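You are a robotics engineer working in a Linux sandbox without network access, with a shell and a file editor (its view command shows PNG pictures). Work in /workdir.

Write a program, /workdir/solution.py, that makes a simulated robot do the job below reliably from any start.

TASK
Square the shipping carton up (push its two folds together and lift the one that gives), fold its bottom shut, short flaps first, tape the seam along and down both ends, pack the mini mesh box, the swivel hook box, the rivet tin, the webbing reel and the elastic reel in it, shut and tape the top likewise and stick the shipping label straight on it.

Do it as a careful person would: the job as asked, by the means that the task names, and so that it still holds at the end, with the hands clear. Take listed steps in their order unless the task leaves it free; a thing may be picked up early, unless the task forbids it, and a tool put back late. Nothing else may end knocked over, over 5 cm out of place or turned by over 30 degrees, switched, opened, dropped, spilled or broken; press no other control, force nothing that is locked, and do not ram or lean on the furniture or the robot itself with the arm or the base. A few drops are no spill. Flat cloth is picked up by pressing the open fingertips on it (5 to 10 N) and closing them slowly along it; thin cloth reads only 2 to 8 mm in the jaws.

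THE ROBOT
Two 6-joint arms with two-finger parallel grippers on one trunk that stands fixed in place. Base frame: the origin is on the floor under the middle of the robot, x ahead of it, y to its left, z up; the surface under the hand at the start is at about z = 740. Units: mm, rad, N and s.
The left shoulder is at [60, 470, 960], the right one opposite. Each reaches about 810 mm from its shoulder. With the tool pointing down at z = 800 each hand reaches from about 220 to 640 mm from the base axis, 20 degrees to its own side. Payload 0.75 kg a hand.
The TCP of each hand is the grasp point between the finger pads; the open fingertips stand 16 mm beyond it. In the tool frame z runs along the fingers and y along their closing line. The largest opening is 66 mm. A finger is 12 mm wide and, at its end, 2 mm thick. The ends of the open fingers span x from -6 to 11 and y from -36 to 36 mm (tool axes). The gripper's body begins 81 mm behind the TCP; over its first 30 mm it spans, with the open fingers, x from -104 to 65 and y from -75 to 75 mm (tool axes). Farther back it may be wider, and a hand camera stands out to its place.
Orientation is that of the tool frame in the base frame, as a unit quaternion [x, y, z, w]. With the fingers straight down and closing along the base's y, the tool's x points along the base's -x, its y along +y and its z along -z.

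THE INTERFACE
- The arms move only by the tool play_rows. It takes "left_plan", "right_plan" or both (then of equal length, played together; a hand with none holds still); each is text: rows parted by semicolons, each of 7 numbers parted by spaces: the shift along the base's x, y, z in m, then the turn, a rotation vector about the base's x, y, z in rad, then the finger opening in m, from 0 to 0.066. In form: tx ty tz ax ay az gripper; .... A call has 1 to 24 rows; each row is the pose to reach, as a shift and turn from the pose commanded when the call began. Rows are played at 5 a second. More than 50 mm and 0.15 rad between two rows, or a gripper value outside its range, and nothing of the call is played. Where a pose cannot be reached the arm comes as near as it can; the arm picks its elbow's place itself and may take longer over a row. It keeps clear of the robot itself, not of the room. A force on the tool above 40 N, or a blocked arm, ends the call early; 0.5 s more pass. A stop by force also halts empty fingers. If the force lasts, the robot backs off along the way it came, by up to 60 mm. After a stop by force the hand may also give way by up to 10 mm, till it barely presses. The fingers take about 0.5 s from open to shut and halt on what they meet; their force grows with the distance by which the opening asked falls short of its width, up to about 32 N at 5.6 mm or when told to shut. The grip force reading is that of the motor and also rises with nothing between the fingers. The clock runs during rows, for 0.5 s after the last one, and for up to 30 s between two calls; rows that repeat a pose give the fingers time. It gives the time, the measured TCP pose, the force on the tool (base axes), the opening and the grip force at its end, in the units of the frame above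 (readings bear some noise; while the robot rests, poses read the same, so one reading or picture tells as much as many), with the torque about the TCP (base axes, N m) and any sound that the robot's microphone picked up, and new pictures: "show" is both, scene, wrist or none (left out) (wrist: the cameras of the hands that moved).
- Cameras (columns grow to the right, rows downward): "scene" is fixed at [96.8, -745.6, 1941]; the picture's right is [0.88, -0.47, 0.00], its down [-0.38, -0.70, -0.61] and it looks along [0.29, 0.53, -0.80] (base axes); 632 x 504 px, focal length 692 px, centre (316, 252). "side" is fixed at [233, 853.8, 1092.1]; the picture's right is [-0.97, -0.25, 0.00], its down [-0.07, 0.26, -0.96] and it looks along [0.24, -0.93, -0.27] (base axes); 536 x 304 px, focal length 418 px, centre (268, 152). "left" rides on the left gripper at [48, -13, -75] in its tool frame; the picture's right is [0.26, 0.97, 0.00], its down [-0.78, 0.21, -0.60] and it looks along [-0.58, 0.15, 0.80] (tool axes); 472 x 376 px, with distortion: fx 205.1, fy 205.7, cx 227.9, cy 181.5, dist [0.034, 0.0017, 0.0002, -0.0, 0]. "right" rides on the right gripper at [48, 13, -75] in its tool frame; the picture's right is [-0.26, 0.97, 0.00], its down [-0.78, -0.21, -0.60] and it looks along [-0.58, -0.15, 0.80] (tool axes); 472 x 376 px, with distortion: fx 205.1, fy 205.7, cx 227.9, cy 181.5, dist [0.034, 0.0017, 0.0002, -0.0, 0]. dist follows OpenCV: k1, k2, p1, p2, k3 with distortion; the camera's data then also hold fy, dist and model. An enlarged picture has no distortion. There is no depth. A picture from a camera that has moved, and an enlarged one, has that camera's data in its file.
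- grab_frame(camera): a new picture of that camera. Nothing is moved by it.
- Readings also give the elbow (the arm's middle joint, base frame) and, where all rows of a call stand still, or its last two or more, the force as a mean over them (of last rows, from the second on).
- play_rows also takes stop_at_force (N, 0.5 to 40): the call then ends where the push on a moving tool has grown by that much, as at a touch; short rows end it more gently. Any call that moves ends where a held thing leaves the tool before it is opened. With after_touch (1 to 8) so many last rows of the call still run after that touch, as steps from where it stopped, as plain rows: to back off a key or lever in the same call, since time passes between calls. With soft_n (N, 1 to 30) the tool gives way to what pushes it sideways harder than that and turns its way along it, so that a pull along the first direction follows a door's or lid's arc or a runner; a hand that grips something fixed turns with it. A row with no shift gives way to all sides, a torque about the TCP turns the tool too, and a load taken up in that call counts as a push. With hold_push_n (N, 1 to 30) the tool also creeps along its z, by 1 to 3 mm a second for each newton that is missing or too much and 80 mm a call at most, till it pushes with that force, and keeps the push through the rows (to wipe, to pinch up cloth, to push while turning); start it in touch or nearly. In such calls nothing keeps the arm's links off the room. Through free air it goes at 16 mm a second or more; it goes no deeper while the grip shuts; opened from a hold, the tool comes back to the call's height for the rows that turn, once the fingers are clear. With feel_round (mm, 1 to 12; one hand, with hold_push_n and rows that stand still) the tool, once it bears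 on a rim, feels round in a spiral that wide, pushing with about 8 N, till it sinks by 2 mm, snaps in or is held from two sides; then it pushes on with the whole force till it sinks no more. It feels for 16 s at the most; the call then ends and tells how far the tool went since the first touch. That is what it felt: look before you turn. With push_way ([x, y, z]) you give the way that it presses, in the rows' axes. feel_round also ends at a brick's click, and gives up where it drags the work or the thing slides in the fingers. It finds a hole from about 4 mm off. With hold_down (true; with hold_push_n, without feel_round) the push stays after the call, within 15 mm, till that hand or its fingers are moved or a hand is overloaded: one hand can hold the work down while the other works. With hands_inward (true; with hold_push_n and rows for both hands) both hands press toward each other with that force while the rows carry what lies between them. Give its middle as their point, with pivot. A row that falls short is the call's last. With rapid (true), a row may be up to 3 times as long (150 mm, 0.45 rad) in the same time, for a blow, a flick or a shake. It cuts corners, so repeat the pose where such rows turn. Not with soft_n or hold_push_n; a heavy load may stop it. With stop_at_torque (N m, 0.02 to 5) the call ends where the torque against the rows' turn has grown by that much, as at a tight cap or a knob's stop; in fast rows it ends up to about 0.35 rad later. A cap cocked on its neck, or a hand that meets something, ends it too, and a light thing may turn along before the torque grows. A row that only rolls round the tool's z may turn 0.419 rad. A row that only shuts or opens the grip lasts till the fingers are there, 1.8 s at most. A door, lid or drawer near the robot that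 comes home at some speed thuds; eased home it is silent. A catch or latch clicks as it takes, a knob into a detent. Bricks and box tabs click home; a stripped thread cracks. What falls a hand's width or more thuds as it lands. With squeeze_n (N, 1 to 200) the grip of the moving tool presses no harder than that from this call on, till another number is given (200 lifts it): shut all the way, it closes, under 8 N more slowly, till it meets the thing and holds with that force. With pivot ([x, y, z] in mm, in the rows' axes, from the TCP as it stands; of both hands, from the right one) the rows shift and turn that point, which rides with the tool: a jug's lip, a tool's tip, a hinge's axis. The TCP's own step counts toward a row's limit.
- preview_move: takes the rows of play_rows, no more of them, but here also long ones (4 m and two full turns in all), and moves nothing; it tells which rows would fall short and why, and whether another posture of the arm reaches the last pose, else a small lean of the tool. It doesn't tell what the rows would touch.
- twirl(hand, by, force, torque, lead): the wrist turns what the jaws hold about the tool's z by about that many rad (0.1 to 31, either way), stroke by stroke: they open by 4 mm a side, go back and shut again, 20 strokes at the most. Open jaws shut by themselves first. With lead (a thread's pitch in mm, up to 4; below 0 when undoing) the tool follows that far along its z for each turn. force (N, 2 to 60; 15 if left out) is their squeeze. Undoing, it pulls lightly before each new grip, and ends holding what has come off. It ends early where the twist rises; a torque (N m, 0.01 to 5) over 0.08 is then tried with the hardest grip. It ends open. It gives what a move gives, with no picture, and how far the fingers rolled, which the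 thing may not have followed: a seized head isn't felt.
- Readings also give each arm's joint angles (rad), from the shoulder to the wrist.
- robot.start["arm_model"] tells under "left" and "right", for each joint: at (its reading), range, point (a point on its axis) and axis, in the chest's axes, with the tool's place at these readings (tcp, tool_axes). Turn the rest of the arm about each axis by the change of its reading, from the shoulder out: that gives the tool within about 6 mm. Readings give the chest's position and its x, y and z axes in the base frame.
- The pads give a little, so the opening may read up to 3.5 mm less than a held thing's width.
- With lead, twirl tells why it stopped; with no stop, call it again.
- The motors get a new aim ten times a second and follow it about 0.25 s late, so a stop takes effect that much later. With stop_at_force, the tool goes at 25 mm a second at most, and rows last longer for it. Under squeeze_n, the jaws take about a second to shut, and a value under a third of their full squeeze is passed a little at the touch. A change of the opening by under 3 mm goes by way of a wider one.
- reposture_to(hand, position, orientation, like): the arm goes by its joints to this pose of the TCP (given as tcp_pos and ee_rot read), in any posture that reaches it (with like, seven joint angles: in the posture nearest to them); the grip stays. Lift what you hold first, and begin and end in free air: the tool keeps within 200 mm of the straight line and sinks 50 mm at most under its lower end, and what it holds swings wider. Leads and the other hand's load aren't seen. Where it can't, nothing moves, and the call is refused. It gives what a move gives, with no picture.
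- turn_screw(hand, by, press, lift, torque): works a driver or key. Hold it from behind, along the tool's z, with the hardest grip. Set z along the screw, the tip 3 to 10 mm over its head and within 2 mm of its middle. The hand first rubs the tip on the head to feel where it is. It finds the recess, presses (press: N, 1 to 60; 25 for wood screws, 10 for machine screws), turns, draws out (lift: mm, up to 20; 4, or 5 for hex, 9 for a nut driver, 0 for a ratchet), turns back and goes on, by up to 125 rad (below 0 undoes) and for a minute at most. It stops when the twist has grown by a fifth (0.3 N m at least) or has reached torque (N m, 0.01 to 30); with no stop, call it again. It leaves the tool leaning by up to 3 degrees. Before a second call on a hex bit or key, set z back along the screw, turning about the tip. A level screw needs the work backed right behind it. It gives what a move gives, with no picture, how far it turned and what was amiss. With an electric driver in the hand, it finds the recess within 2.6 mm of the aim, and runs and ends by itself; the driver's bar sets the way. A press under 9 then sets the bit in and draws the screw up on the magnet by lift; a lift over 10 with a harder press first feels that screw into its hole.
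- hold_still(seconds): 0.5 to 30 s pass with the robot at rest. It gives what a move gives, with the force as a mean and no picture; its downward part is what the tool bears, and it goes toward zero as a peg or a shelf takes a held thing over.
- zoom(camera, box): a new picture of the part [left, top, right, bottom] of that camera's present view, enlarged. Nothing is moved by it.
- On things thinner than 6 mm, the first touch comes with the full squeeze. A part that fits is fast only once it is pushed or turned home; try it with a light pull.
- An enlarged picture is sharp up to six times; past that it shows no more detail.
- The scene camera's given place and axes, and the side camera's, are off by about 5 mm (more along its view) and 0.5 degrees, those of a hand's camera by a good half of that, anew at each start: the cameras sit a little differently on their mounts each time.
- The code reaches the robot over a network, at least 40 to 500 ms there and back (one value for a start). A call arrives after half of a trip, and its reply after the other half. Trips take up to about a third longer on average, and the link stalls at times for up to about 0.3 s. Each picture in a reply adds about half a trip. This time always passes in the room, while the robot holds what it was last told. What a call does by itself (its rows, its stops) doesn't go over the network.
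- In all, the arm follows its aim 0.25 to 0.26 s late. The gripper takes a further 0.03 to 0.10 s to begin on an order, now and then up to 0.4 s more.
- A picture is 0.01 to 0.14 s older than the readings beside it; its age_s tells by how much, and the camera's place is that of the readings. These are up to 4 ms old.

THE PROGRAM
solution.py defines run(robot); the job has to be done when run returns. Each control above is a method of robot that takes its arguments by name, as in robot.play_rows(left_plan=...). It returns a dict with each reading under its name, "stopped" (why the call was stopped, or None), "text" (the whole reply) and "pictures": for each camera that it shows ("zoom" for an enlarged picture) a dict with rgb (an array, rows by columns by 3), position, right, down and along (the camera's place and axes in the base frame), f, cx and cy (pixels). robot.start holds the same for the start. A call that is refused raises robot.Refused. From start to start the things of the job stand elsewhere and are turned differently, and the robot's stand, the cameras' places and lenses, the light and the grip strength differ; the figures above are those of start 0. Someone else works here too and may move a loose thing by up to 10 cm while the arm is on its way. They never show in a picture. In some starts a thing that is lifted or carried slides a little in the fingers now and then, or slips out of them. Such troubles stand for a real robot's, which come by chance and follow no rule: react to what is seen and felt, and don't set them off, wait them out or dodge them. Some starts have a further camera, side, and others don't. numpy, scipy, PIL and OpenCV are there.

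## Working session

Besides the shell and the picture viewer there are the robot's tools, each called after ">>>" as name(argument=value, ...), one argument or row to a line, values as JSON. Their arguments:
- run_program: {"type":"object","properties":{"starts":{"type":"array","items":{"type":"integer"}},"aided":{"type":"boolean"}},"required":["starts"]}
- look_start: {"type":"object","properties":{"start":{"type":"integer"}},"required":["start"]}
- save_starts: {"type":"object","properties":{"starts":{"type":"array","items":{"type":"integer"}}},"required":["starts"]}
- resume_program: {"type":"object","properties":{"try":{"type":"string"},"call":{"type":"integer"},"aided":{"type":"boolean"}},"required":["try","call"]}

Start 0 reads:
clock: 0.0
left_tcp_pos: [378.3, 174.7, 981.5]
left_ee_rot: [0.001, 1.0, 0.005, -0.007]
left_wrist_force: [0.4, 0.1, -0.1]
left_moment: [0.01, -0.02, -0.02]
left_grip_width: 66.1
left_grasp_force: 0.1
left_joint angles: [0.747, 0.286, 0.0, 1.45, 0.002, 1.422, 0.745]
left_elbow: [164.1, 373.5, 1231.4]
right_tcp_pos: [342.6, -80.5, 1008.1]
right_ee_rot: [-0.004, 1.0, -0.005, -0.006]
right_wrist_force: [0.2, -0.2, -1.1]
right_moment: [-0.01, -0.03, 0.04]
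right_grip_width: 66.1
right_grasp_force: 0.0
right_joint angles: [0.941, 0.45, 0.0, 1.108, 0.005, 1.599, 0.934]
right_elbow: [165.6, -320.6, 1203.8]
chest position: [-0.1, 0.0, 960.0]
chest axes: [[1.0, 0.0004, 0.0], [-0.0004, 1.0, 0.0], [0.0, 0.0, 1.0]]
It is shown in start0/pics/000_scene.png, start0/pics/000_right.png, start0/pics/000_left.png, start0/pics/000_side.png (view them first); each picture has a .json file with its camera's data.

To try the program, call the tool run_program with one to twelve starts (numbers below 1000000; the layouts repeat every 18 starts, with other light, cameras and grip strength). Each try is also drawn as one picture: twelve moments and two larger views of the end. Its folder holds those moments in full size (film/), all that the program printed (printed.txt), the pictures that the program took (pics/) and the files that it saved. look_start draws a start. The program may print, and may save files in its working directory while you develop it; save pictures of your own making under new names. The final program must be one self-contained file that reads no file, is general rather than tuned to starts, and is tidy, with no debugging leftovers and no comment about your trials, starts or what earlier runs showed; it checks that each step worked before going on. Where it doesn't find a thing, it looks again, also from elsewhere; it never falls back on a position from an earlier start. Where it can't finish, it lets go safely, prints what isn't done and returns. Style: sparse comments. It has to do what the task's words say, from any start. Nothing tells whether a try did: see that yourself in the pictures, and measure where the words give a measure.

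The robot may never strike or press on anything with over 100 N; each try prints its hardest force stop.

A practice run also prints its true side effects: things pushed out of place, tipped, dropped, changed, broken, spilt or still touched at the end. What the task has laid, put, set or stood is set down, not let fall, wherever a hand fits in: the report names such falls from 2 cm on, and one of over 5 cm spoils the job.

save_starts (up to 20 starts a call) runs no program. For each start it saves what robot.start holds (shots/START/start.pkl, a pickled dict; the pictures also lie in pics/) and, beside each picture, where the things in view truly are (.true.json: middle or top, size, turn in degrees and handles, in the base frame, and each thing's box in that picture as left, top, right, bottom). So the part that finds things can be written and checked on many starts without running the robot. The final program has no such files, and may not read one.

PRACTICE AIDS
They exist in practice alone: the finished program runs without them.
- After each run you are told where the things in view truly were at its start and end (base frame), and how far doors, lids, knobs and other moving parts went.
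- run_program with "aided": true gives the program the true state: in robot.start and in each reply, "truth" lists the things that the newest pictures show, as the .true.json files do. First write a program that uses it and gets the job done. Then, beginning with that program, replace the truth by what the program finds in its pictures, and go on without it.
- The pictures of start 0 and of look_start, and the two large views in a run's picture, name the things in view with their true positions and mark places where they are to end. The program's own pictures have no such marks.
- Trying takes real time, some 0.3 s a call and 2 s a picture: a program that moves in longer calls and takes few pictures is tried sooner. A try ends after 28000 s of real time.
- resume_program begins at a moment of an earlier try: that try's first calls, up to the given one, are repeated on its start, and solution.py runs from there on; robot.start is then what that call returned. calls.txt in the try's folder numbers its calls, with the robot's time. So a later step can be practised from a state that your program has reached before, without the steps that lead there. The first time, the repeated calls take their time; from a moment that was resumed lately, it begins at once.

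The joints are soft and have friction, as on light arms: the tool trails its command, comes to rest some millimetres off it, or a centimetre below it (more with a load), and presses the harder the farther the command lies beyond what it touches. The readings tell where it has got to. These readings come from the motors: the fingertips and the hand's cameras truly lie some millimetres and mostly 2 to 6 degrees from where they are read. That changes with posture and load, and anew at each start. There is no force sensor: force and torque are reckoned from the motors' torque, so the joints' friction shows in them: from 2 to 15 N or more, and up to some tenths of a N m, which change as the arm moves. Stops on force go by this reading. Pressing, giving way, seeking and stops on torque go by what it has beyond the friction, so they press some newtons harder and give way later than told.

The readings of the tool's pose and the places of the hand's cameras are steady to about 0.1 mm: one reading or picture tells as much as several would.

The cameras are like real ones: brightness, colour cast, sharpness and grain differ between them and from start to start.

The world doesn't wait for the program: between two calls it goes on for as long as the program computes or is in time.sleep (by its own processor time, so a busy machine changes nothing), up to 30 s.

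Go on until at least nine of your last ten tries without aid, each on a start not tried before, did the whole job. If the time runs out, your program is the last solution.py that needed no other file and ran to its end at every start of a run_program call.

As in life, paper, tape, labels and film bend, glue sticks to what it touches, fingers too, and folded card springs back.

```bash
cd /workdir; ls -laR . | head -60; nproc; free -g; python3 -V
```

```text
.:
total 16
drwxr-xr-x  4 agent agent 4096 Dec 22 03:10 .
drwxr-xr-x 22 root  root  4096 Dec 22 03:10 ..
drwxr-xr-x  2 agent agent 4096 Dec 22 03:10 pics
drwxr-xr-x  3 agent agent 4096 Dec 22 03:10 start0

./pics:
total 8
drwxr-xr-x 2 agent agent 4096 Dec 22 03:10 .
drwxr-xr-x 4 agent agent 4096 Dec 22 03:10 ..

./start0:
total 12
drwxr-xr-x 3 agent agent 4096 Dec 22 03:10 .
drwxr-xr-x 4 agent agent 4096 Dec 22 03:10 ..
drwxr-xr-x 2 agent agent 4096 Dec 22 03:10 pics

./start0/pics:
total 1176
drwxr-xr-x 2 agent agent   4096 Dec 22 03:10 .
drwxr-xr-x 3 agent agent   4096 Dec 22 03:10 ..
-rw-r--r-- 1 agent agent    270 Jan  1  1970 000_left.json
-rw-r--r-- 1 agent agent 250950 Jan  1  1970 000_left.png
-rw-r--r-- 1 agent agent    272 Jan  1  1970 000_right.json
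-rw-r--r-- 1 agent agent 227651 Jan  1  1970 000_right.png
-rw-r--r-- 1 agent agent    194 Jan  1  1970 000_scene.json
-rw-r--r-- 1 agent agent 449569 Jan  1  1970 000_scene.png
-rw-r--r-- 1 agent agent    197 Jan  1  1970 000_side.json
-rw-r--r-- 1 agent agent 242569 Jan  1  1970 000_side.png
2
               total        used        free      shared  buff/cache   available
Mem:               3           0           3           0           0           3
Swap:              0           0           0
Python 3.13.15
```

View /workdir/start0/pics/000_scene.png

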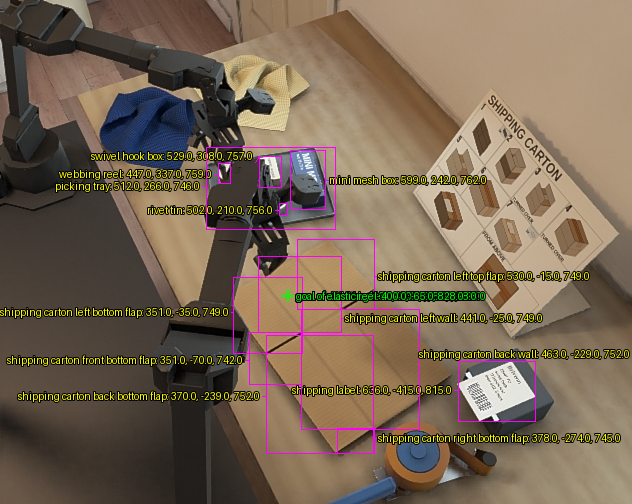

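View /workdir/start0/pics/000_right.png

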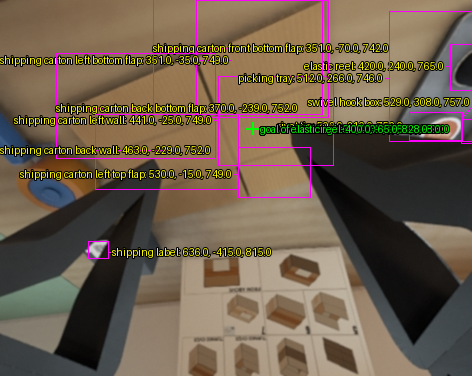

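View /workdir/start0/pics/000_left.png

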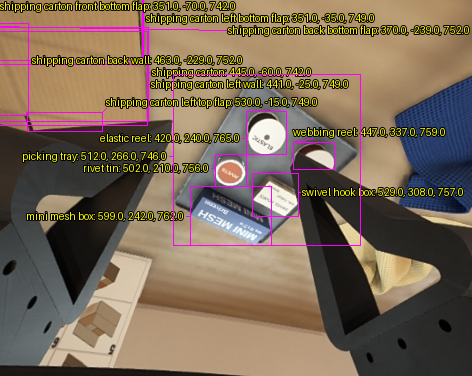

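View /workdir/start0/pics/000_side.png

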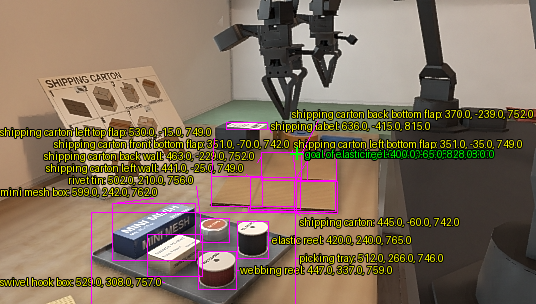

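>>> save_starts(
  starts=[0,1,2,3,4,5,6,7,8,9,10,11,12,13,14,15,16,17],
)

```text
shots/0: start.pkl, pics/000_scene.true.json, pics/000_right.true.json, pics/000_left.true.json, pics/000_side.true.json
shots/1: start.pkl, pics/000_scene.true.json, pics/000_right.true.json, pics/000_left.true.json, pics/000_side.true.json
shots/2: start.pkl, pics/000_scene.true.json, pics/000_right.true.json, pics/000_left.true.json, pics/000_side.true.json
shots/3: start.pkl, pics/000_scene.true.json, pics/000_right.true.json, pics/000_left.true.json, pics/000_side.true.json
shots/4: start.pkl, pics/000_scene.true.json, pics/000_right.true.json, pics/000_left.true.json, pics/000_side.true.json
shots/5: start.pkl, pics/000_scene.true.json, pics/000_right.true.json, pics/000_left.true.json, pics/000_side.true.json
shots/6: start.pkl, pics/000_scene.true.json, pics/000_right.true.json, pics/000_left.true.json, pics/000_side.true.json
shots/7: start.pkl, pics/000_scene.true.json, pics/000_right.true.json, pics/000_left.true.json, pics/000_side.true.json
shots/8: start.pkl, pics/000_scene.true.json, pics/000_right.true.json, pics/000_left.true.json, pics/000_side.true.json
shots/9: start.pkl, pics/000_scene.true.json, pics/000_right.true.json, pics/000_left.true.json, pics/000_side.true.json
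shots/10: start.pkl, pics/000_scene.true.json, pics/000_right.true.json, pics/000_left.true.json, pics/000_side.true.json
shots/11: start.pkl, pics/000_scene.true.json, pics/000_right.true.json, pics/000_left.true.json, pics/000_side.true.json
shots/12: start.pkl, pics/000_scene.true.json, pics/000_right.true.json, pics/000_left.true.json, pics/000_side.true.json
shots/13: start.pkl, pics/000_scene.true.json, pics/000_right.true.json, pics/000_left.true.json, pics/000_side.true.json
shots/14: start.pkl, pics/000_scene.true.json, pics/000_right.true.json, pics/000_left.true.json, pics/000_side.true.json
shots/15: start.pkl, pics/000_scene.true.json, pics/000_right.true.json, pics/000_left.true.json, pics/000_side.true.json
shots/16: start.pkl, pics/000_scene.true.json, pics/000_right.true.json, pics/000_left.true.json, pics/000_side.true.json
shots/17: start.pkl, pics/000_scene.true.json, pics/000_right.true.json, pics/000_left.true.json, pics/000_side.true.json
```

```bash
cd /workdir; cat start0/pics/*.json; pip list 2>/dev/null
```

```text
{"position": [331.0, 161.2, 1056.9], "right": [-0.2554, 0.9667, 0.0138], "down": [0.7831, 0.1984, 0.5895], "along": [0.5671, 0.1614, -0.8077], "f": 205.1, "cx": 227.9, "cy": 181.5, "fy": 205.7, "dist": [0.034, 0.0017, 0.0002, -0.0, 0], "model": "radial", "age_s": 0.129}{"position": [294.9, -67.3, 1083.3], "right": [0.2487, 0.9685, -0.0117], "down": [0.7838, -0.1941, 0.5899], "along": [0.5691, -0.1559, -0.8074], "f": 205.1, "cx": 227.9, "cy": 181.5, "fy": 205.7, "dist": [0.034, 0.0017, 0.0002, -0.0, 0], "model": "radial", "age_s": 0.124}{"position": [96.8, -745.6, 1941.0], "right": [0.881, -0.473, 0.0], "down": [-0.3761, -0.7005, -0.6065], "along": [0.2869, 0.5344, -0.7951], "f": 692.4, "cx": 316.0, "cy": 252.0, "age_s": 0.112}{"position":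 [233.0, 853.8, 1092.1], "right": [-0.9684, -0.2495, 0.0], "down": [-0.0673, 0.2613, -0.9629], "along": [0.2403, -0.9325, -0.2698], "f": 417.6, "cx": 268.0, "cy": 152.0, "age_s": 0.116}
```

```bash
cd /workdir; ls -R shots/0; cat shots/0/pics/000_scene.true.json; echo; python3 -c "
import pickle
d=pickle.load(open('shots/0/start.pkl','rb'))
for k,v in d.items():
    if k=='pictures':
        for c,p in v.items(): print(c,{kk:(vv if kk!='rgb' else vv.shape) for kk,vv in p.items()})
    else: print(k,v)
"; python3 -c "import numpy,scipy,cv2,PIL; print(numpy.__version__,scipy.__version__,cv2.__version__,PIL.__version__)"; python3 -c "import matplotlib"; python3 -c "import mujoco"; which gcc g++
```

```text
shots/0:
pics
start.pkl

shots/0/pics:
000_left.json
000_left.png
000_left.true.json
000_right.json
000_right.png
000_right.true.json
000_scene.json
000_scene.png
000_scene.true.json
000_side.json
000_side.png
000_side.true.json
{"time_s": 0.0, "things": [{"name": "shipping carton", "centre": [445.0, -60.0, 742.0], "size": [240.0, 101.0, 4.0], "yaw": -84.0, "tilt": 0, "foot_top_z": [740.0, 743.0]}, {"name": "mini mesh box", "centre": [599.0, 242.0, 762.0], "size": [150.0, 52.0, 36.0], "yaw": -106.0, "tilt": 0, "foot_top_z": [744.0, 780.0], "box": [290, 150, 325, 209]}, {"name": "shipping carton inside", "top": [400.0, -65.0, 828.0], "size": [228.0, 158.0], "yaw": -84.0}, {"name": "swivel hook box", "centre": [529.0, 308.0, 757.0], "size": [75.0, 48.0, 26.0], "yaw": -106.0, "tilt": 0, "foot_top_z": [744.0, 770.0], "box": [259, 156, 281, 187]}, {"name": "rivet tin", "centre": [502.0, 210.0, 756.0], "size": [52.0, 52.0, 24.0], "yaw": -106.0, "tilt": 0, "foot_top_z": [744.0, 768.0], "box": [279, 203, 287, 215]}, {"name": "webbing reel", "centre": [447.0, 337.0, 759.0], "size":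 [56.0, 56.0, 30.0], "yaw": -106.0, "tilt": 0, "foot_top_z": [744.0, 774.0], "box": [218, 163, 230, 183]}, {"name": "elastic reel", "centre": [420.0, 240.0, 765.0], "size": [52.0, 52.0, 42.0], "yaw": -106.0, "tilt": 0, "foot_top_z": [744.0, 786.0]}, {"name": "shipping label", "centre": [636.0, -415.0, 815.0], "size": [76.0, 114.0, 0.0], "yaw": -95.0, "tilt": 0, "foot_top_z": [814.0, 816.0], "box": [458, 361, 535, 421]}, {"name": "shipping carton left bottom flap", "centre": [351.0, -35.0, 749.0], "handles": [[320.0, -66.0, 750.0]], "moves": "turns", "axis": [0.11, -0.99, 0.03], "pivot": [394.0, -30.0, 749.0], "now": 0.0, "shut_open": [90.0, 0.0], "box": [233, 277, 302, 353]}, {"name": "shipping carton front bottom flap", "centre": [351.0, -70.0, 742.0], "handles": [[313.0, -35.0, 742.0]], "moves": "turns", "axis": [-0.11, 0.99, 0.0], "pivot": [394.0, -66.0, 742.0], "now": 0.0, "shut_open": [90.0, 0.0], "box": [249, 332, 301, 384]}, {"name": "shipping carton left wall", "centre": [441.0, -25.0, 749.0], "moves": "turns", "axis": [-0.99, -0.11, 0.0], "pivot": [450.0, -110.0, 750.0], "now": 2.0, "shut_open": [90.0, 0.0], "box": [258, 256, 341, 332]}, {"name": "picking tray", "centre": [512.0, 266.0, 746.0], "size": [220.0, 270.0, 12.0], "yaw": -106.0, "tilt": 0, "foot_top_z": [740.0, 752.0], "box": [206, 147, 335, 229]}, {"name": "shipping carton back bottom flap", "centre": [370.0, -239.0, 752.0], "handles": [[340.0, -282.0, 752.0]], "moves": "turns", "axis": [0.11, -0.99, 0.0], "pivot": [413.0, -234.0, 752.0], "now": 0.0, "shut_open": [90.0, 0.0], "box": [266, 335, 373, 453]}, {"name": "shipping carton back wall", "centre": [463.0, -229.0, 752.0], "moves": "turns", "axis": [-0.99, -0.11, 0.0], "pivot": [476.0, -348.0, 750.0], "now": 178.0, "shut_open": [90.0, 0.0], "box":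 [301, 309, 419, 429]}, {"name": "shipping carton left top flap", "centre": [530.0, -15.0, 749.0], "handles": [[565.0, -12.0, 749.0]], "moves": "turns", "axis": [-0.11, 0.99, -0.03], "pivot": [487.0, -20.0, 749.0], "now": 0.0, "shut_open": [90.0, 0.0], "box": [297, 239, 374, 309]}, {"name": "shipping carton right bottom flap", "centre": [378.0, -274.0, 745.0], "handles": [[340.0, -250.0, 744.0]], "moves": "turns", "axis": [-0.11, 0.99, -0.03], "pivot": [421.0, -269.0, 745.0], "now": -0.0, "shut_open": [90.0, 0.0], "box": [337, 428, 374, 453]}]}
stopped None
text clock: 0.0
left_tcp_pos: [378.3, 174.7, 981.5]
left_ee_rot: [0.001, 1.0, 0.005, -0.007]
left_wrist_force: [0.4, 0.1, -0.1]
left_moment: [0.01, -0.02, -0.02]
left_grip_width: 66.1
left_grasp_force: 0.1
left_joint angles: [0.747, 0.286, 0.0, 1.45, 0.002, 1.422, 0.745]
left_elbow: [164.1, 373.5, 1231.4]
right_tcp_pos: [342.6, -80.5, 1008.1]
right_ee_rot: [-0.004, 1.0, -0.005, -0.006]
right_wrist_force: [0.2, -0.2, -1.1]
right_moment: [-0.01, -0.03, 0.04]
right_grip_width: 66.1
right_grasp_force: 0.0
right_joint angles: [0.941, 0.45, 0.0, 1.108, 0.005, 1.599, 0.934]
right_elbow: [165.6, -320.6, 1203.8]
chest position: [-0.1, 0.0, 960.0]
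chest axes: [[1.0, 0.0004, 0.0], [-0.0004, 1.0, 0.0], [0.0, 0.0, 1.0]]
clock 0.0
left_tcp_pos [378.3, 174.7, 981.5]
left_ee_rot [0.001, 1.0, 0.005, -0.007]
left_wrist_force [0.4, 0.1, -0.1]
left_moment [0.01, -0.02, -0.02]
left_grip_width 66.1
left_grasp_force 0.1
left_joint angles [0.747, 0.286, 0.0, 1.45, 0.002, 1.422, 0.745]
left_elbow [164.1, 373.5, 1231.4]
right_tcp_pos [342.6, -80.5, 1008.1]
right_ee_rot [-0.004, 1.0, -0.005, -0.006]
right_wrist_force [0.2, -0.2, -1.1]
right_moment [-0.01, -0.03, 0.04]
right_grip_width 66.1
right_grasp_force 0.0
right_joint angles [0.941, 0.45, 0.0, 1.108, 0.005, 1.599, 0.934]
right_elbow [165.6, -320.6, 1203.8]
chest position [-0.1, 0.0, 960.0]
chest axes [[1.0, 0.0004, 0.0], [-0.0004, 1.0, 0.0], [0.0, 0.0, 1.0]]
scene {'position': array([  96.8, -745.6, 1941. ]), 'right': array([ 0.881, -0.473,  0.   ]), 'down': array([-0.3761, -0.7005, -0.6065]), 'along': array([ 0.2869,  0.5344, -0.7951]), 'f': 692.4, 'cx': 316.0, 'cy': 252.0, 'age_s': 0.112, 'rgb': (504, 632, 3)}
right {'position': array([ 294.9,  -67.3, 1083.3]), 'right': array([ 0.2487,  0.9685, -0.0117]), 'down': array([ 0.7838, -0.1941,  0.5899]), 'along': array([ 0.5691, -0.1559, -0.8074]), 'f': 205.1, 'cx': 227.9, 'cy': 181.5, 'fy': 205.7, 'dist': array([ 0.034 ,  0.0017,  0.0002, -0.    ,  0.    ]), 'model': 'radial', 'age_s': 0.124, 'rgb': (376, 472, 3)}
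left {'position': array([ 331. ,  161.2, 1056.9]), 'right': array([-0.2554,  0.9667,  0.0138]), 'down': array([0.7831, 0.1984, 0.5895]), 'along': array([ 0.5671,  0.1614, -0.8077]), 'f': 205.1, 'cx': 227.9, 'cy': 181.5, 'fy': 205.7, 'dist': array([ 0.034 ,  0.0017,  0.0002, -0.    ,  0.    ]), 'model': 'radial', 'age_s': 0.129, 'rgb': (376, 472, 3)}
side {'position': array([ 233. ,  853.8, 1092.1]), 'right': array([-0.9684, -0.2495,  0.    ]), 'down': array([-0.0673,  0.2613, -0.9629]), 'along': array([ 0.2403, -0.9325, -0.2698]), 'f': 417.6, 'cx': 268.0, 'cy': 152.0, 'age_s': 0.116, 'rgb': (304, 536, 3)}
arm_model {'left': {'at': [0.7477, 0.28711, 0.0, 1.45019, 0.00192, 1.42175, 0.74491], 'range': [[-3.05433, 3.05433], [-1.81514, 1.22173], [0.0, 0.0], [0.03491, 3.10669], [-3.05433, 3.05433], [-1.8326, 2.19911], [-3.05433, 3.05433]], 'point': [[60.0, 470.0, -48.0], [60.0, 470.0, 0.0], [60.0, 470.0, 0.0], [164.2, 373.4, 270.9], [308.8, 239.3, 237.7], [381.1, 172.3, 221.2], [379.6, 173.4, 116.4]], 'axis': [[0.0, 0.0, -1.0], [0.6799, 0.7333, 0.0], [0.0, 0.0, 0.0], [0.6799, 0.7333, 0.0], [-0.7232, 0.6705, 0.1657], [0.6797, 0.7335, -0.0019], [0.0141, -0.0105, 0.9998]], 'slides': [False, False, False, False, False, False, False], 'tcp': [378.4, 174.4, 21.4], 'tool_axes': [[-0.9999, 0.0016, 0.0133], [0.0017, 0.9999, 0.0105], [-0.0133, 0.0105, -0.9999]]}, 'right': {'at': [0.94126, 0.45029, 0.0, 1.10828, 0.00454, 1.59855, 0.93427], 'range': [[-3.05433, 3.05433], [-1.81514, 1.22173], [0.0, 0.0], [0.03491, 3.10669], [-3.05433, 3.05433], [-1.8326, 2.19911], [-3.05433, 3.05433]], 'point': [[60.0, -470.0, -48.0], [60.0, -470.0, 0.0], [60.0, -470.0, 0.0], [168.4, -321.1, 244.2], [286.2, -159.5, 246.6], [345.0, -78.7, 247.9], [343.7, -79.7, 143.1]], 'axis': [[0.0, 0.0, 1.0], [-0.8083, 0.5888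, 0.0], [0.0, 0.0, 0.0], [-0.8083, 0.5888, 0.0], [0.5887, 0.8083, 0.0123], [-0.8083, 0.5887, 0.0045], [-0.0127, -0.0098, -0.9999]], 'slides': [False, False, False, False, False, False, False], 'tcp': [342.6, -80.6, 48.1], 'tool_axes': [[-0.9999, -0.0063, 0.012], [-0.0064, 0.9999, -0.0098], [-0.0119, -0.0098, -0.9999]]}}
2.3.5 1.16.1 4.12.0 12.3.0Traceback (most recent call last):
  File "<string>", line 1, in <module>
    import matplotlib
ModuleNotFoundError: No module named 'matplotlib'
which: no gcc in (/usr/local/sbin:/usr/local/bin:/usr/sbin:/usr/bin:/sbin:/bin)
which: no g++ in (/usr/local/sbin:/usr/local/bin:/usr/sbin:/usr/bin:/sbin:/bin)
```

```bash
cd /workdir; mkdir -p v; cat > mont.py <<'E'
import sys,cv2,numpy as np
def mont(files,out,cols=3,scale=1.0,label=True):
    ims=[]
    for f in files:
        im=cv2.imread(f) if isinstance(f,str) else f
        if im is None: continue
        if scale!=1: im=cv2.resize(im,None,fx=scale,fy=scale,interpolation=cv2.INTER_CUBIC if scale>1 else cv2.INTER_AREA)
        if label and isinstance(f,str):
            t='/'.join(f.split('/')[-3:]).replace('pics/','').replace('.png','')
            cv2.putText(im,t,(3,13),0,0.45,(0,0,0),3);cv2.putText(im,t,(3,13),0,0.45,(0,255,255),1)
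        ims.append(im)
    H=max(i.shape[0] for i in ims);W=max(i.shape[1] for i in ims)
    cols=min(cols,len(ims));rows=(len(ims)+cols-1)//cols
    o=np.zeros((H*rows,W*cols,3),np.uint8)
    for k,i in enumerate(ims): o[k//cols*H:k//cols*H+i.shape[0],k%cols*W:k%cols*W+i.shape[1]]=i
    cv2.imwrite(out,o)
if __name__=='__main__':
    mont(sys.argv[4:],sys.argv[1],int(sys.argv[2]),float(sys.argv[3]))
E
python3 mont.py v/a.png 3 1 shots/{0,1,2,3,4,5}/pics/000_scene.png; python3 mont.py v/b.png 1 2.5 shots/0/pics/000_scene.png
for i in $(seq 0 17); do ls shots/$i/pics | grep png | tr '\n' ' '; echo; done
```

```text
000_left.png 000_right.png 000_scene.png 000_side.png 
000_left.png 000_right.png 000_scene.png 000_side.png 
000_left.png 000_right.png 000_scene.png 000_side.png 
000_left.png 000_right.png 000_scene.png 000_side.png 
000_left.png 000_right.png 000_scene.png 000_side.png 
000_left.png 000_right.png 000_scene.png 000_side.png 
000_left.png 000_right.png 000_scene.png 000_side.png 
000_left.png 000_right.png 000_scene.png 000_side.png 
000_left.png 000_right.png 000_scene.png 000_side.png 
000_left.png 000_right.png 000_scene.png 000_side.png 
000_left.png 000_right.png 000_scene.png 000_side.png 
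000_left.png 000_right.png 000_scene.png 000_side.png 
000_left.png 000_right.png 000_scene.png 000_side.png 
000_left.png 000_right.png 000_scene.png 000_side.png 
000_left.png 000_right.png 000_scene.png 000_side.png 
000_left.png 000_right.png 000_scene.png 000_side.png 
000_left.png 000_right.png 000_scene.png 000_side.png 
000_left.png 000_right.png 000_scene.png 000_side.png 
```

View /workdir/v/a.png

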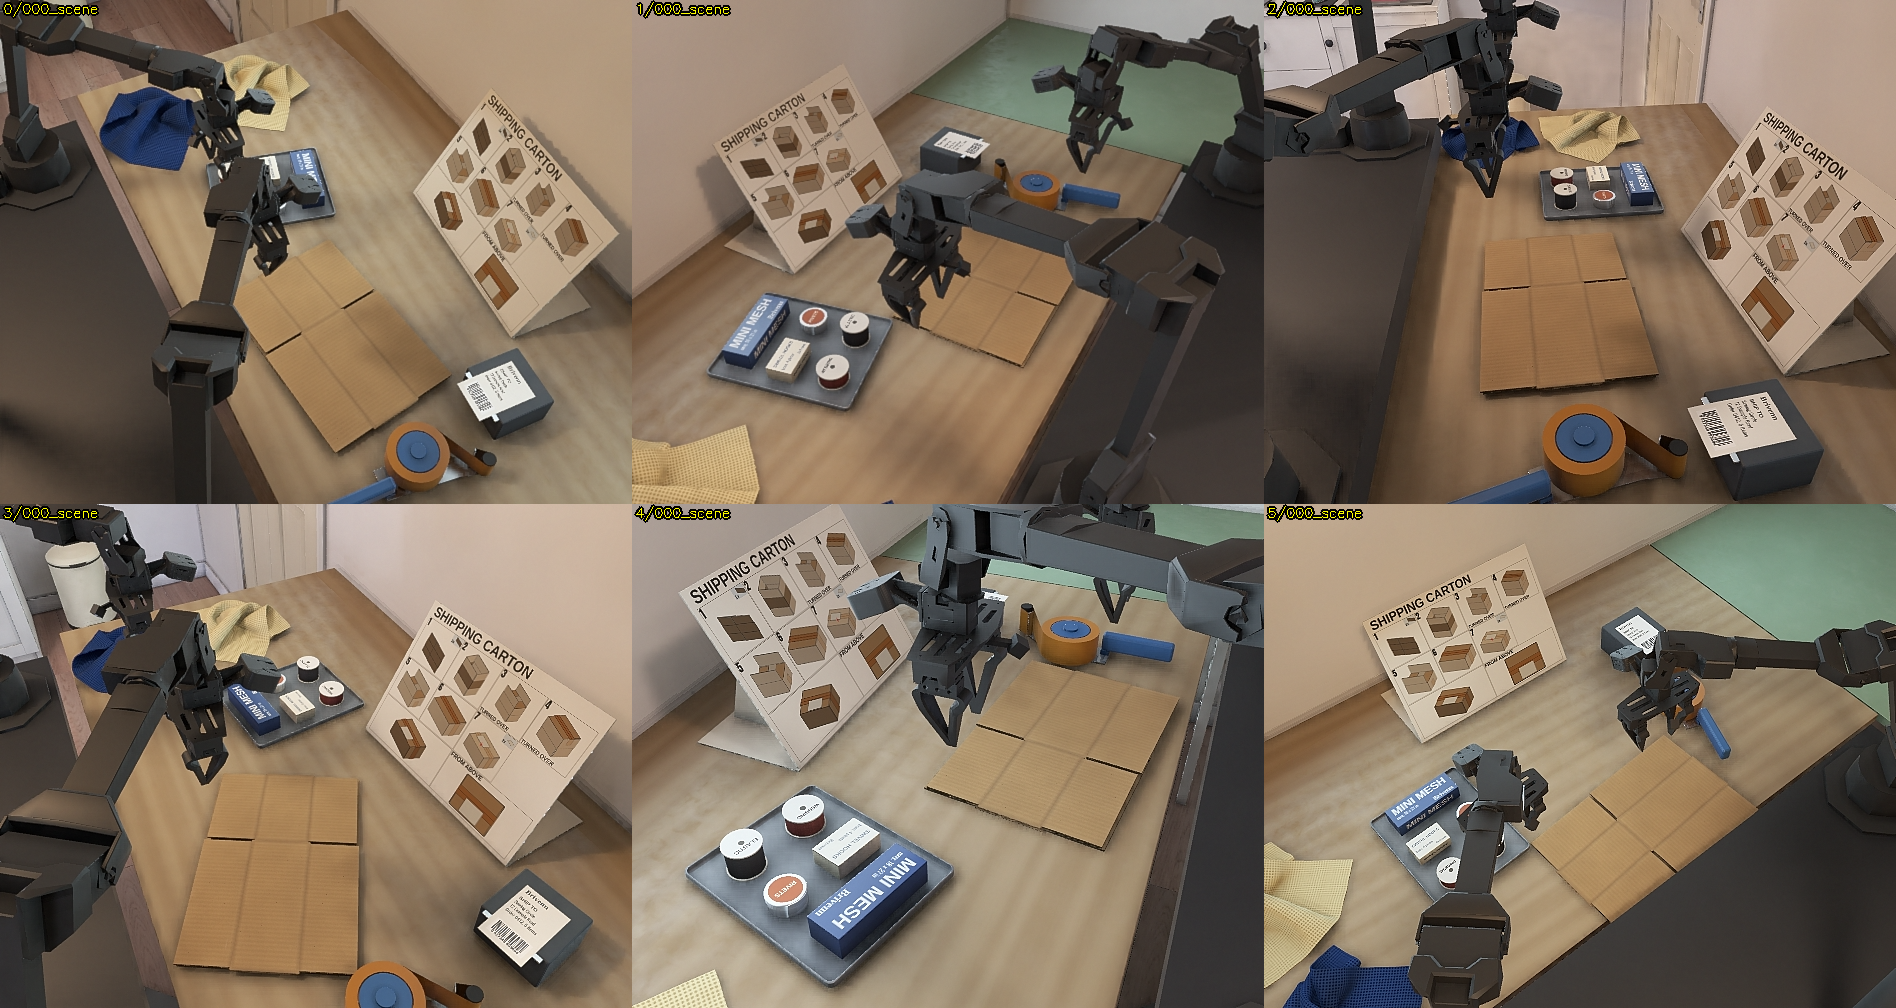

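View /workdir/v/b.png

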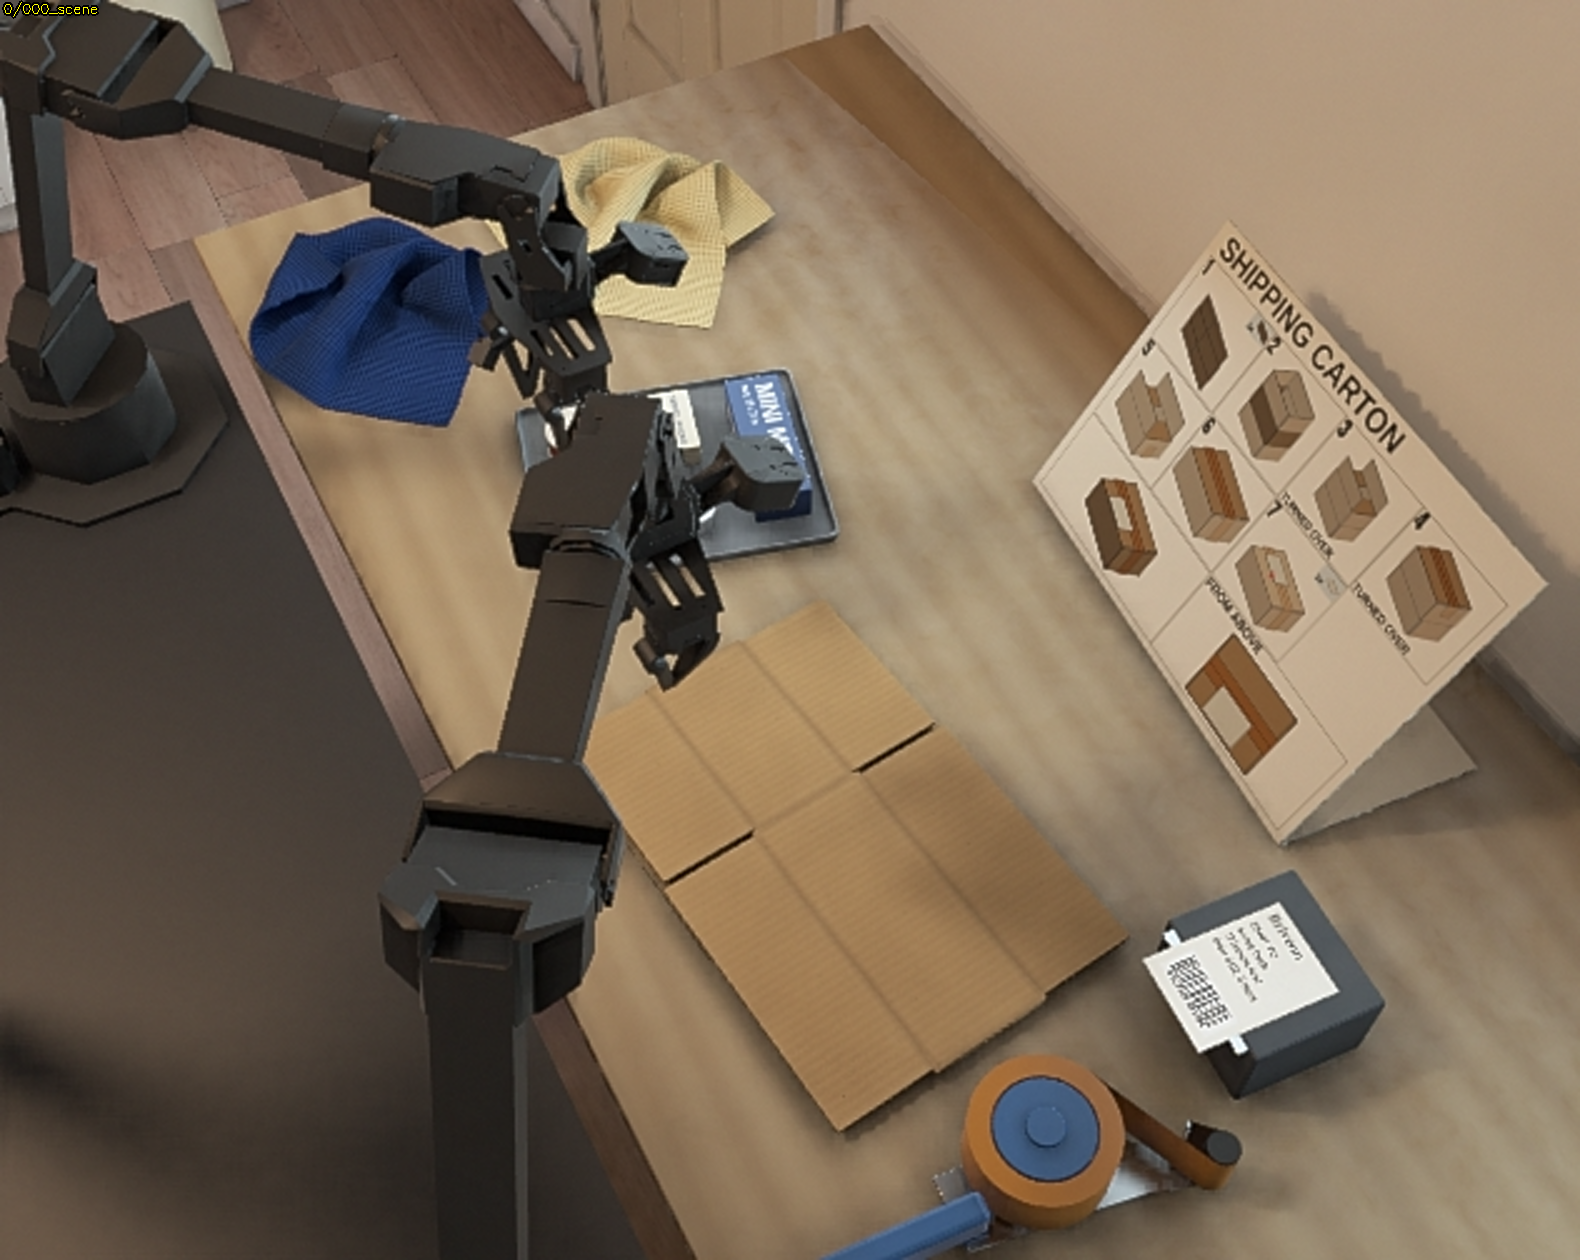

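```bash
cd /workdir; python3 - <<'E'
import json,pickle,numpy as np
for s in range(18):
    T={}
    for c in ['scene','side','left','right']:
        for t in json.load(open(f'shots/{s}/pics/000_{c}.true.json'))['things']: T[t['name']]=t
    d=pickle.load(open(f'shots/{s}/start.pkl','rb'))
    print(s,'chest',d['chest position'],'scene',d['scene']['position'],'side',d['side']['position'] if 'side' in d else None)
    for n,t in T.items():
        if 'flap' in n or 'wall' in n: continue
        if s>2 and n not in('shipping carton','shipping carton inside','shipping label','picking tray') and 'tape' not in n and 'gun' not in n: continue
        print('   ',n,t.get('centre',t.get('top')),t.get('size'),t.get('yaw'),t.get('foot_top_z'),t.get('handles',''))
E
python3 mont.py v/a.png 4 0.75 shots/{6,7,8,9,10,11,12,13,14,15,16,17}/pics/000_scene.png
```

```text
Traceback (most recent call last):
  File "<stdin>", line 7, in <module>
KeyError: 'scene'
```

View /workdir/v/a.png

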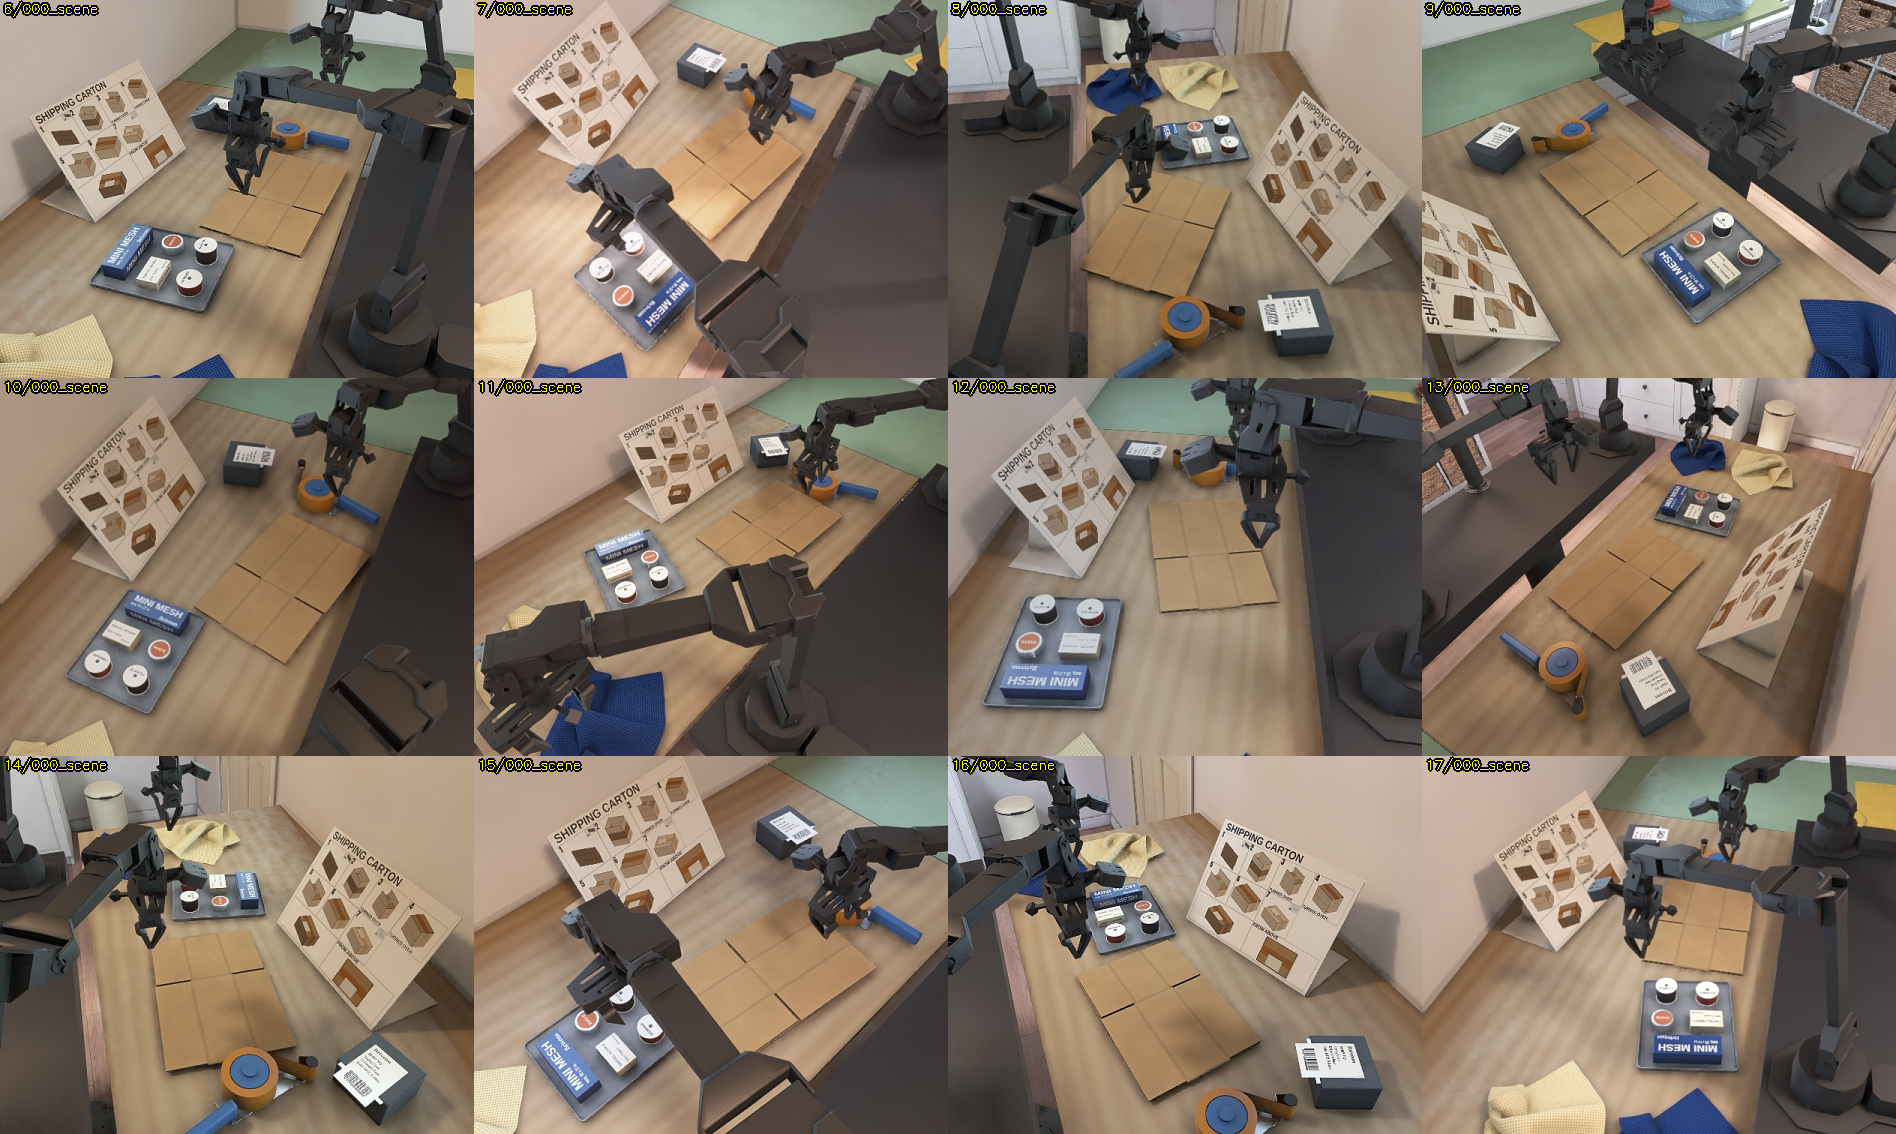

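```bash
cd /workdir; python3 - <<'E'
import json,pickle,numpy as np
names=set()
for s in range(18):
    T={}
    for c in ['scene','side','left','right']:
        for t in json.load(open(f'shots/{s}/pics/000_{c}.true.json'))['things']: T[t['name']]=t
    names|=set(T)
    d=pickle.load(open(f'shots/{s}/start.pkl','rb'));P=d['pictures']
    print(s,'chest',d['chest position'],'scene',P['scene']['position'],round(P['scene']['f']),P['scene']['rgb'].shape[:2],'side',P['side']['position'], 'L',d['left_tcp_pos'],'R',d['right_tcp_pos'], P['left']['rgb'].shape[:2],P['left']['f'],d['arm_model']['left']['point'][1])
    o=''
    for n,t in T.items():
        if 'flap' in n or 'wall' in n: continue
        if n not in('shipping carton','shipping label','picking tray') and 'tape' not in n and 'gun' not in n: continue
        o+=f"   {n} {t.get('centre',t.get('top'))} {t.get('size') if n!='picking tray' and n!='shipping label' else ''} {t.get('yaw')} {t.get('handles','')}"
    print(o)
print(names)
E
```

```text
0 chest [-0.1, 0.0, 960.0] scene [  96.8 -745.6 1941. ] 692 (504, 632) side [ 233.   853.8 1092.1] L [378.3, 174.7, 981.5] R [342.6, -80.5, 1008.1] (376, 472) 205.1 [60.0, 470.0, 0.0]
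   shipping carton [445.0, -60.0, 742.0] [240.0, 101.0, 4.0] -84.0    shipping label [636.0, -415.0, 815.0]  -95.0    picking tray [512.0, 266.0, 746.0]  -106.0 
1 chest [-0.0, 0.0, 960.1] scene [   7.3  987.9 1688.5] 692 (504, 632) side [-398.9 -794.8 1424.9] L [380.3, 373.9, 1000.7] R [287.1, -25.8, 1065.1] (376, 472) 205.1 [60.0, 470.0, 0.0]
   shipping carton [426.0, 79.0, 742.0] [240.0, 101.0, 4.0] -89.0    shipping label [690.0, -325.0, 815.0]  -92.0    picking tray [654.0, 347.0, 746.0]  -78.0 
2 chest [0.1, 0.1, 959.8] scene [ 391.8 -832.  1417.5] 567 (504, 632) side [   52.3 -1242.6  1131.4] L [358.9, 214.1, 1055.6] R [339.7, -91.4, 1021.7] (376, 472) 205.1 [60.0, 470.0, 0.0]
   shipping carton [436.0, 31.0, 742.0] [240.0, 101.0, 4.0] -89.0    shipping label [646.0, -401.0, 815.0]  -83.0 
3 chest [0.1, 0.1, 960.0] scene [ 241.  -669.3 1581.4] 593 (504, 632) side [ 135.8  843.  1186.5] L [339.6, 242.9, 1033.3] R [343.6, -81.4, 1034.5] (376, 472) 205.1 [60.0, 470.0, 0.0]
   shipping carton [484.0, -4.0, 742.0] [240.0, 101.0, 4.0] -120.0    shipping label [697.0, -387.0, 815.0]  -78.0 
4 chest [0.0, 0.0, 960.1] scene [ 210.8  809.4 1403.1] 692 (504, 632) side [  143.5 -1268.6  1155.1] L [429.4, 254.6, 996.2] R [338.5, -97.7, 988.2] (376, 472) 205.1 [60.0, 470.0, 0.0]
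   shipping carton [401.0, -1.0, 742.0] [240.0, 101.0, 4.0] -95.0    shipping label [657.0, -380.0, 815.0]  -90.0 
5 chest [0.0, -0.1, 959.9] scene [-169.7  480.5 1991.8] 692 (504, 632) side [ 304.6  865.6 1232.1] L [359.6, 212.3, 987.0] R [339.9, -94.2, 1033.2] (376, 472) 205.1 [60.0, 470.0, 0.0]
   shipping carton [315.0, -4.0, 742.0] [240.0, 101.0, 4.0] -85.0    shipping label [706.0, -410.0, 815.0]  -89.0    picking tray [558.0, 245.0, 746.0]  -86.0 
6 chest [0.1, -0.0, 960.0] scene [  87.5 1104.1 1565.9] 692 (504, 632) side [ 157.6 -868.3 1125.1] L [364.9, 320.7, 1015.2] R [285.7, -39.5, 1070.7] (376, 472) 205.1 [60.0, 470.0, 0.0]
   shipping carton [405.0, 79.0, 742.0] [240.0, 101.0, 4.0] -94.0    shipping label [689.0, -343.0, 815.0]  -91.0    picking tray [561.0, 344.0, 746.0]  -87.0 
7 chest [-0.2, 0.1, 959.9] scene [ 158.3  546.9 1687. ] 516 (504, 632) side [  68.9  905.2 1087.6] L [454.0, 346.6, 998.3] R [350.6, -35.0, 989.3] (376, 472) 205.1 [60.0, 470.0, 0.0]
   shipping carton [479.0, 42.0, 742.0] [240.0, 101.0, 4.0] -102.0    shipping label [716.0, -348.0, 815.0]  -89.0    picking tray [464.0, 367.0, 746.0]  80.0 
8 chest [-0.0, 0.1, 959.9] scene [ 340.9 -893.8 1757.8] 692 (504, 632) side [  214.8 -1167.   1143.8] L [388.5, 340.3, 1025.5] R [352.2, -9.1, 952.4] (376, 472) 205.1 [60.0, 470.0, 0.0]
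   shipping carton [452.0, 128.0, 742.0] [240.0, 101.0, 4.0] -118.0    shipping label [644.0, -300.0, 815.0]  -93.0 
9 chest [0.0, 0.0, 960.1] scene [ 850.3  660.2 1520.3] 496 (504, 632) side [  31.7  805.5 1258.3] L [407.4, 347.2, 1058.8] R [344.6, -71.5, 1000.3] (376, 472) 205.1 [60.0, 470.0, 0.0]
   shipping carton [473.0, 58.0, 742.0] [240.0, 101.0, 4.0] -86.0    shipping label [671.0, -377.0, 815.0]  -62.0    picking tray [433.0, 323.0, 746.0]  -92.0    blue tape gun [434.0, -308.0, 769.0] [307.0, 125.0, 58.0] 16.0 [[349.0, -350.0, 769.0]]
10 chest [0.0, 0.0, 960.0] scene [ 132.3  817.1 1788.3] 692 (504, 632) side [-6.0000e-01 -7.7840e+02  1.2082e+03] L [223.8, 789.5, 986.6] R [285.5, -38.4, 1060.5] (376, 472) 205.1 [60.0, 470.0, 0.0]
   shipping carton [385.0, 102.0, 742.0] [240.0, 101.0, 4.0] -102.0    shipping label [607.0, -333.0, 815.0]  -76.0 
11 chest [-0.1, 0.1, 960.1] scene [ -58.9  795.2 1658.8] 552 (504, 632) side [  11.8 -780.9 1187.1] L [259.3, 773.6, 1051.5] R [345.9, -64.1, 973.4] (376, 472) 205.1 [60.0, 470.0, 0.0]
   shipping carton [464.0, 30.0, 742.0] [240.0, 101.0, 4.0] -93.0    shipping label [672.0, -344.0, 815.0]  -126.0 
12 chest [-0.2, 0.0, 959.9] scene [ 365.8  895.6 1461.9] 569 (504, 632) side [-202.8 1167.2 1346.7] L [320.6, 366.5, 1059.4] R [351.3, -26.0, 1002.7] (376, 472) 205.1 [60.0, 470.0, 0.0]
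   shipping carton [395.0, 143.0, 742.0] [240.0, 101.0, 4.0] -76.0    shipping label [640.0, -303.0, 815.0]  -93.0    blue tape gun [410.0, -294.0, 769.0] [307.0, 125.0, 58.0] 0.0 [[317.0, -311.0, 769.0]]
13 chest [-0.2, 0.0, 960.1] scene [ 856.1 -582.3 1538.9] 452 (504, 632) side [ 144.8  868.5 1284.2] L [471.4, 362.5, 979.3] R [284.4, -48.0, 1067.1] (376, 472) 205.1 [60.0, 470.0, 0.0]
   shipping carton [465.0, 38.0, 742.0] [240.0, 101.0, 4.0] -100.0    shipping label [672.0, -316.0, 815.0]  -122.0    picking tray [496.0, 354.0, 746.0]  97.0 
14 chest [-0.1, -0.0, 959.9] scene [ 298.6 -724.2 1527.6] 592 (504, 632) side [ -58.8  766.1 1209.9] L [465.4, 346.9, 1011.4] R [349.8, -40.2, 973.3] (376, 472) 205.1 [60.0, 470.0, 0.0]
   shipping carton [484.0, 63.0, 742.0] [240.0, 101.0, 4.0] -95.0    shipping label [672.0, -373.0, 815.0]  -72.0    picking tray [592.0, 347.0, 746.0]  -102.0 
15 chest [-0.1, 0.2, 959.9] scene [  78.7  588.6 1681.4] 648 (504, 632) side [ 281.6 -820.7 1247.6] L [422.8, 407.5, 1054.6] R [351.5, -8.7, 951.7] (376, 472) 205.1 [60.0, 470.0, 0.0]
   shipping carton [453.0, 130.0, 742.0] [240.0, 101.0, 4.0] -98.0    shipping label [696.0, -312.0, 815.0]  -97.0 
16 chest [-0.1, -0.2, 960.0] scene [ 264.2 -786.3 1536.5] 588 (504, 632) side [-231.5  495.1 1238.2] L [400.2, 250.3, 978.1] R [328.3, -128.7, 1003.6] (376, 472) 205.1 [60.0, 470.0, 0.0]
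   shipping carton [477.0, -42.0, 742.0] [240.0, 101.0, 4.0] -83.0    shipping label [709.0, -440.0, 815.0]  -115.0    picking tray [521.0, 240.0, 746.0]  -2.0 
17 chest [0.2, -0.1, 960.1] scene [ 219.7 1098.6 1693. ] 692 (504, 632) side [-185.4 1599.9 1328.9] L [457.2, 316.1, 980.9] R [341.1, -87.1, 982.3] (376, 472) 205.1 [60.0, 470.0, 0.0]
   shipping carton [396.0, 5.0, 742.0] [240.0, 101.0, 4.0] -87.0    shipping label [649.0, -408.0, 815.0]  -82.0    picking tray [361.0, 310.0, 746.0]  13.0 
{'mini mesh box', 'shipping carton inside', 'shipping carton left wall', 'shipping carton left bottom flap', 'shipping carton back bottom flap', 'rivet tin', 'shipping carton right bottom flap', 'navy mesh sample', 'webbing reel', 'shipping carton right top flap', 'blue tape gun', 'shipping carton front bottom flap', 'shipping label', 'picking tray', 'shipping carton front top flap', 'shipping carton back wall', 'shipping carton', 'shipping carton left top flap', 'swivel hook box', 'shipping carton back top flap', 'elastic reel', 'shipping carton right wall'}
```

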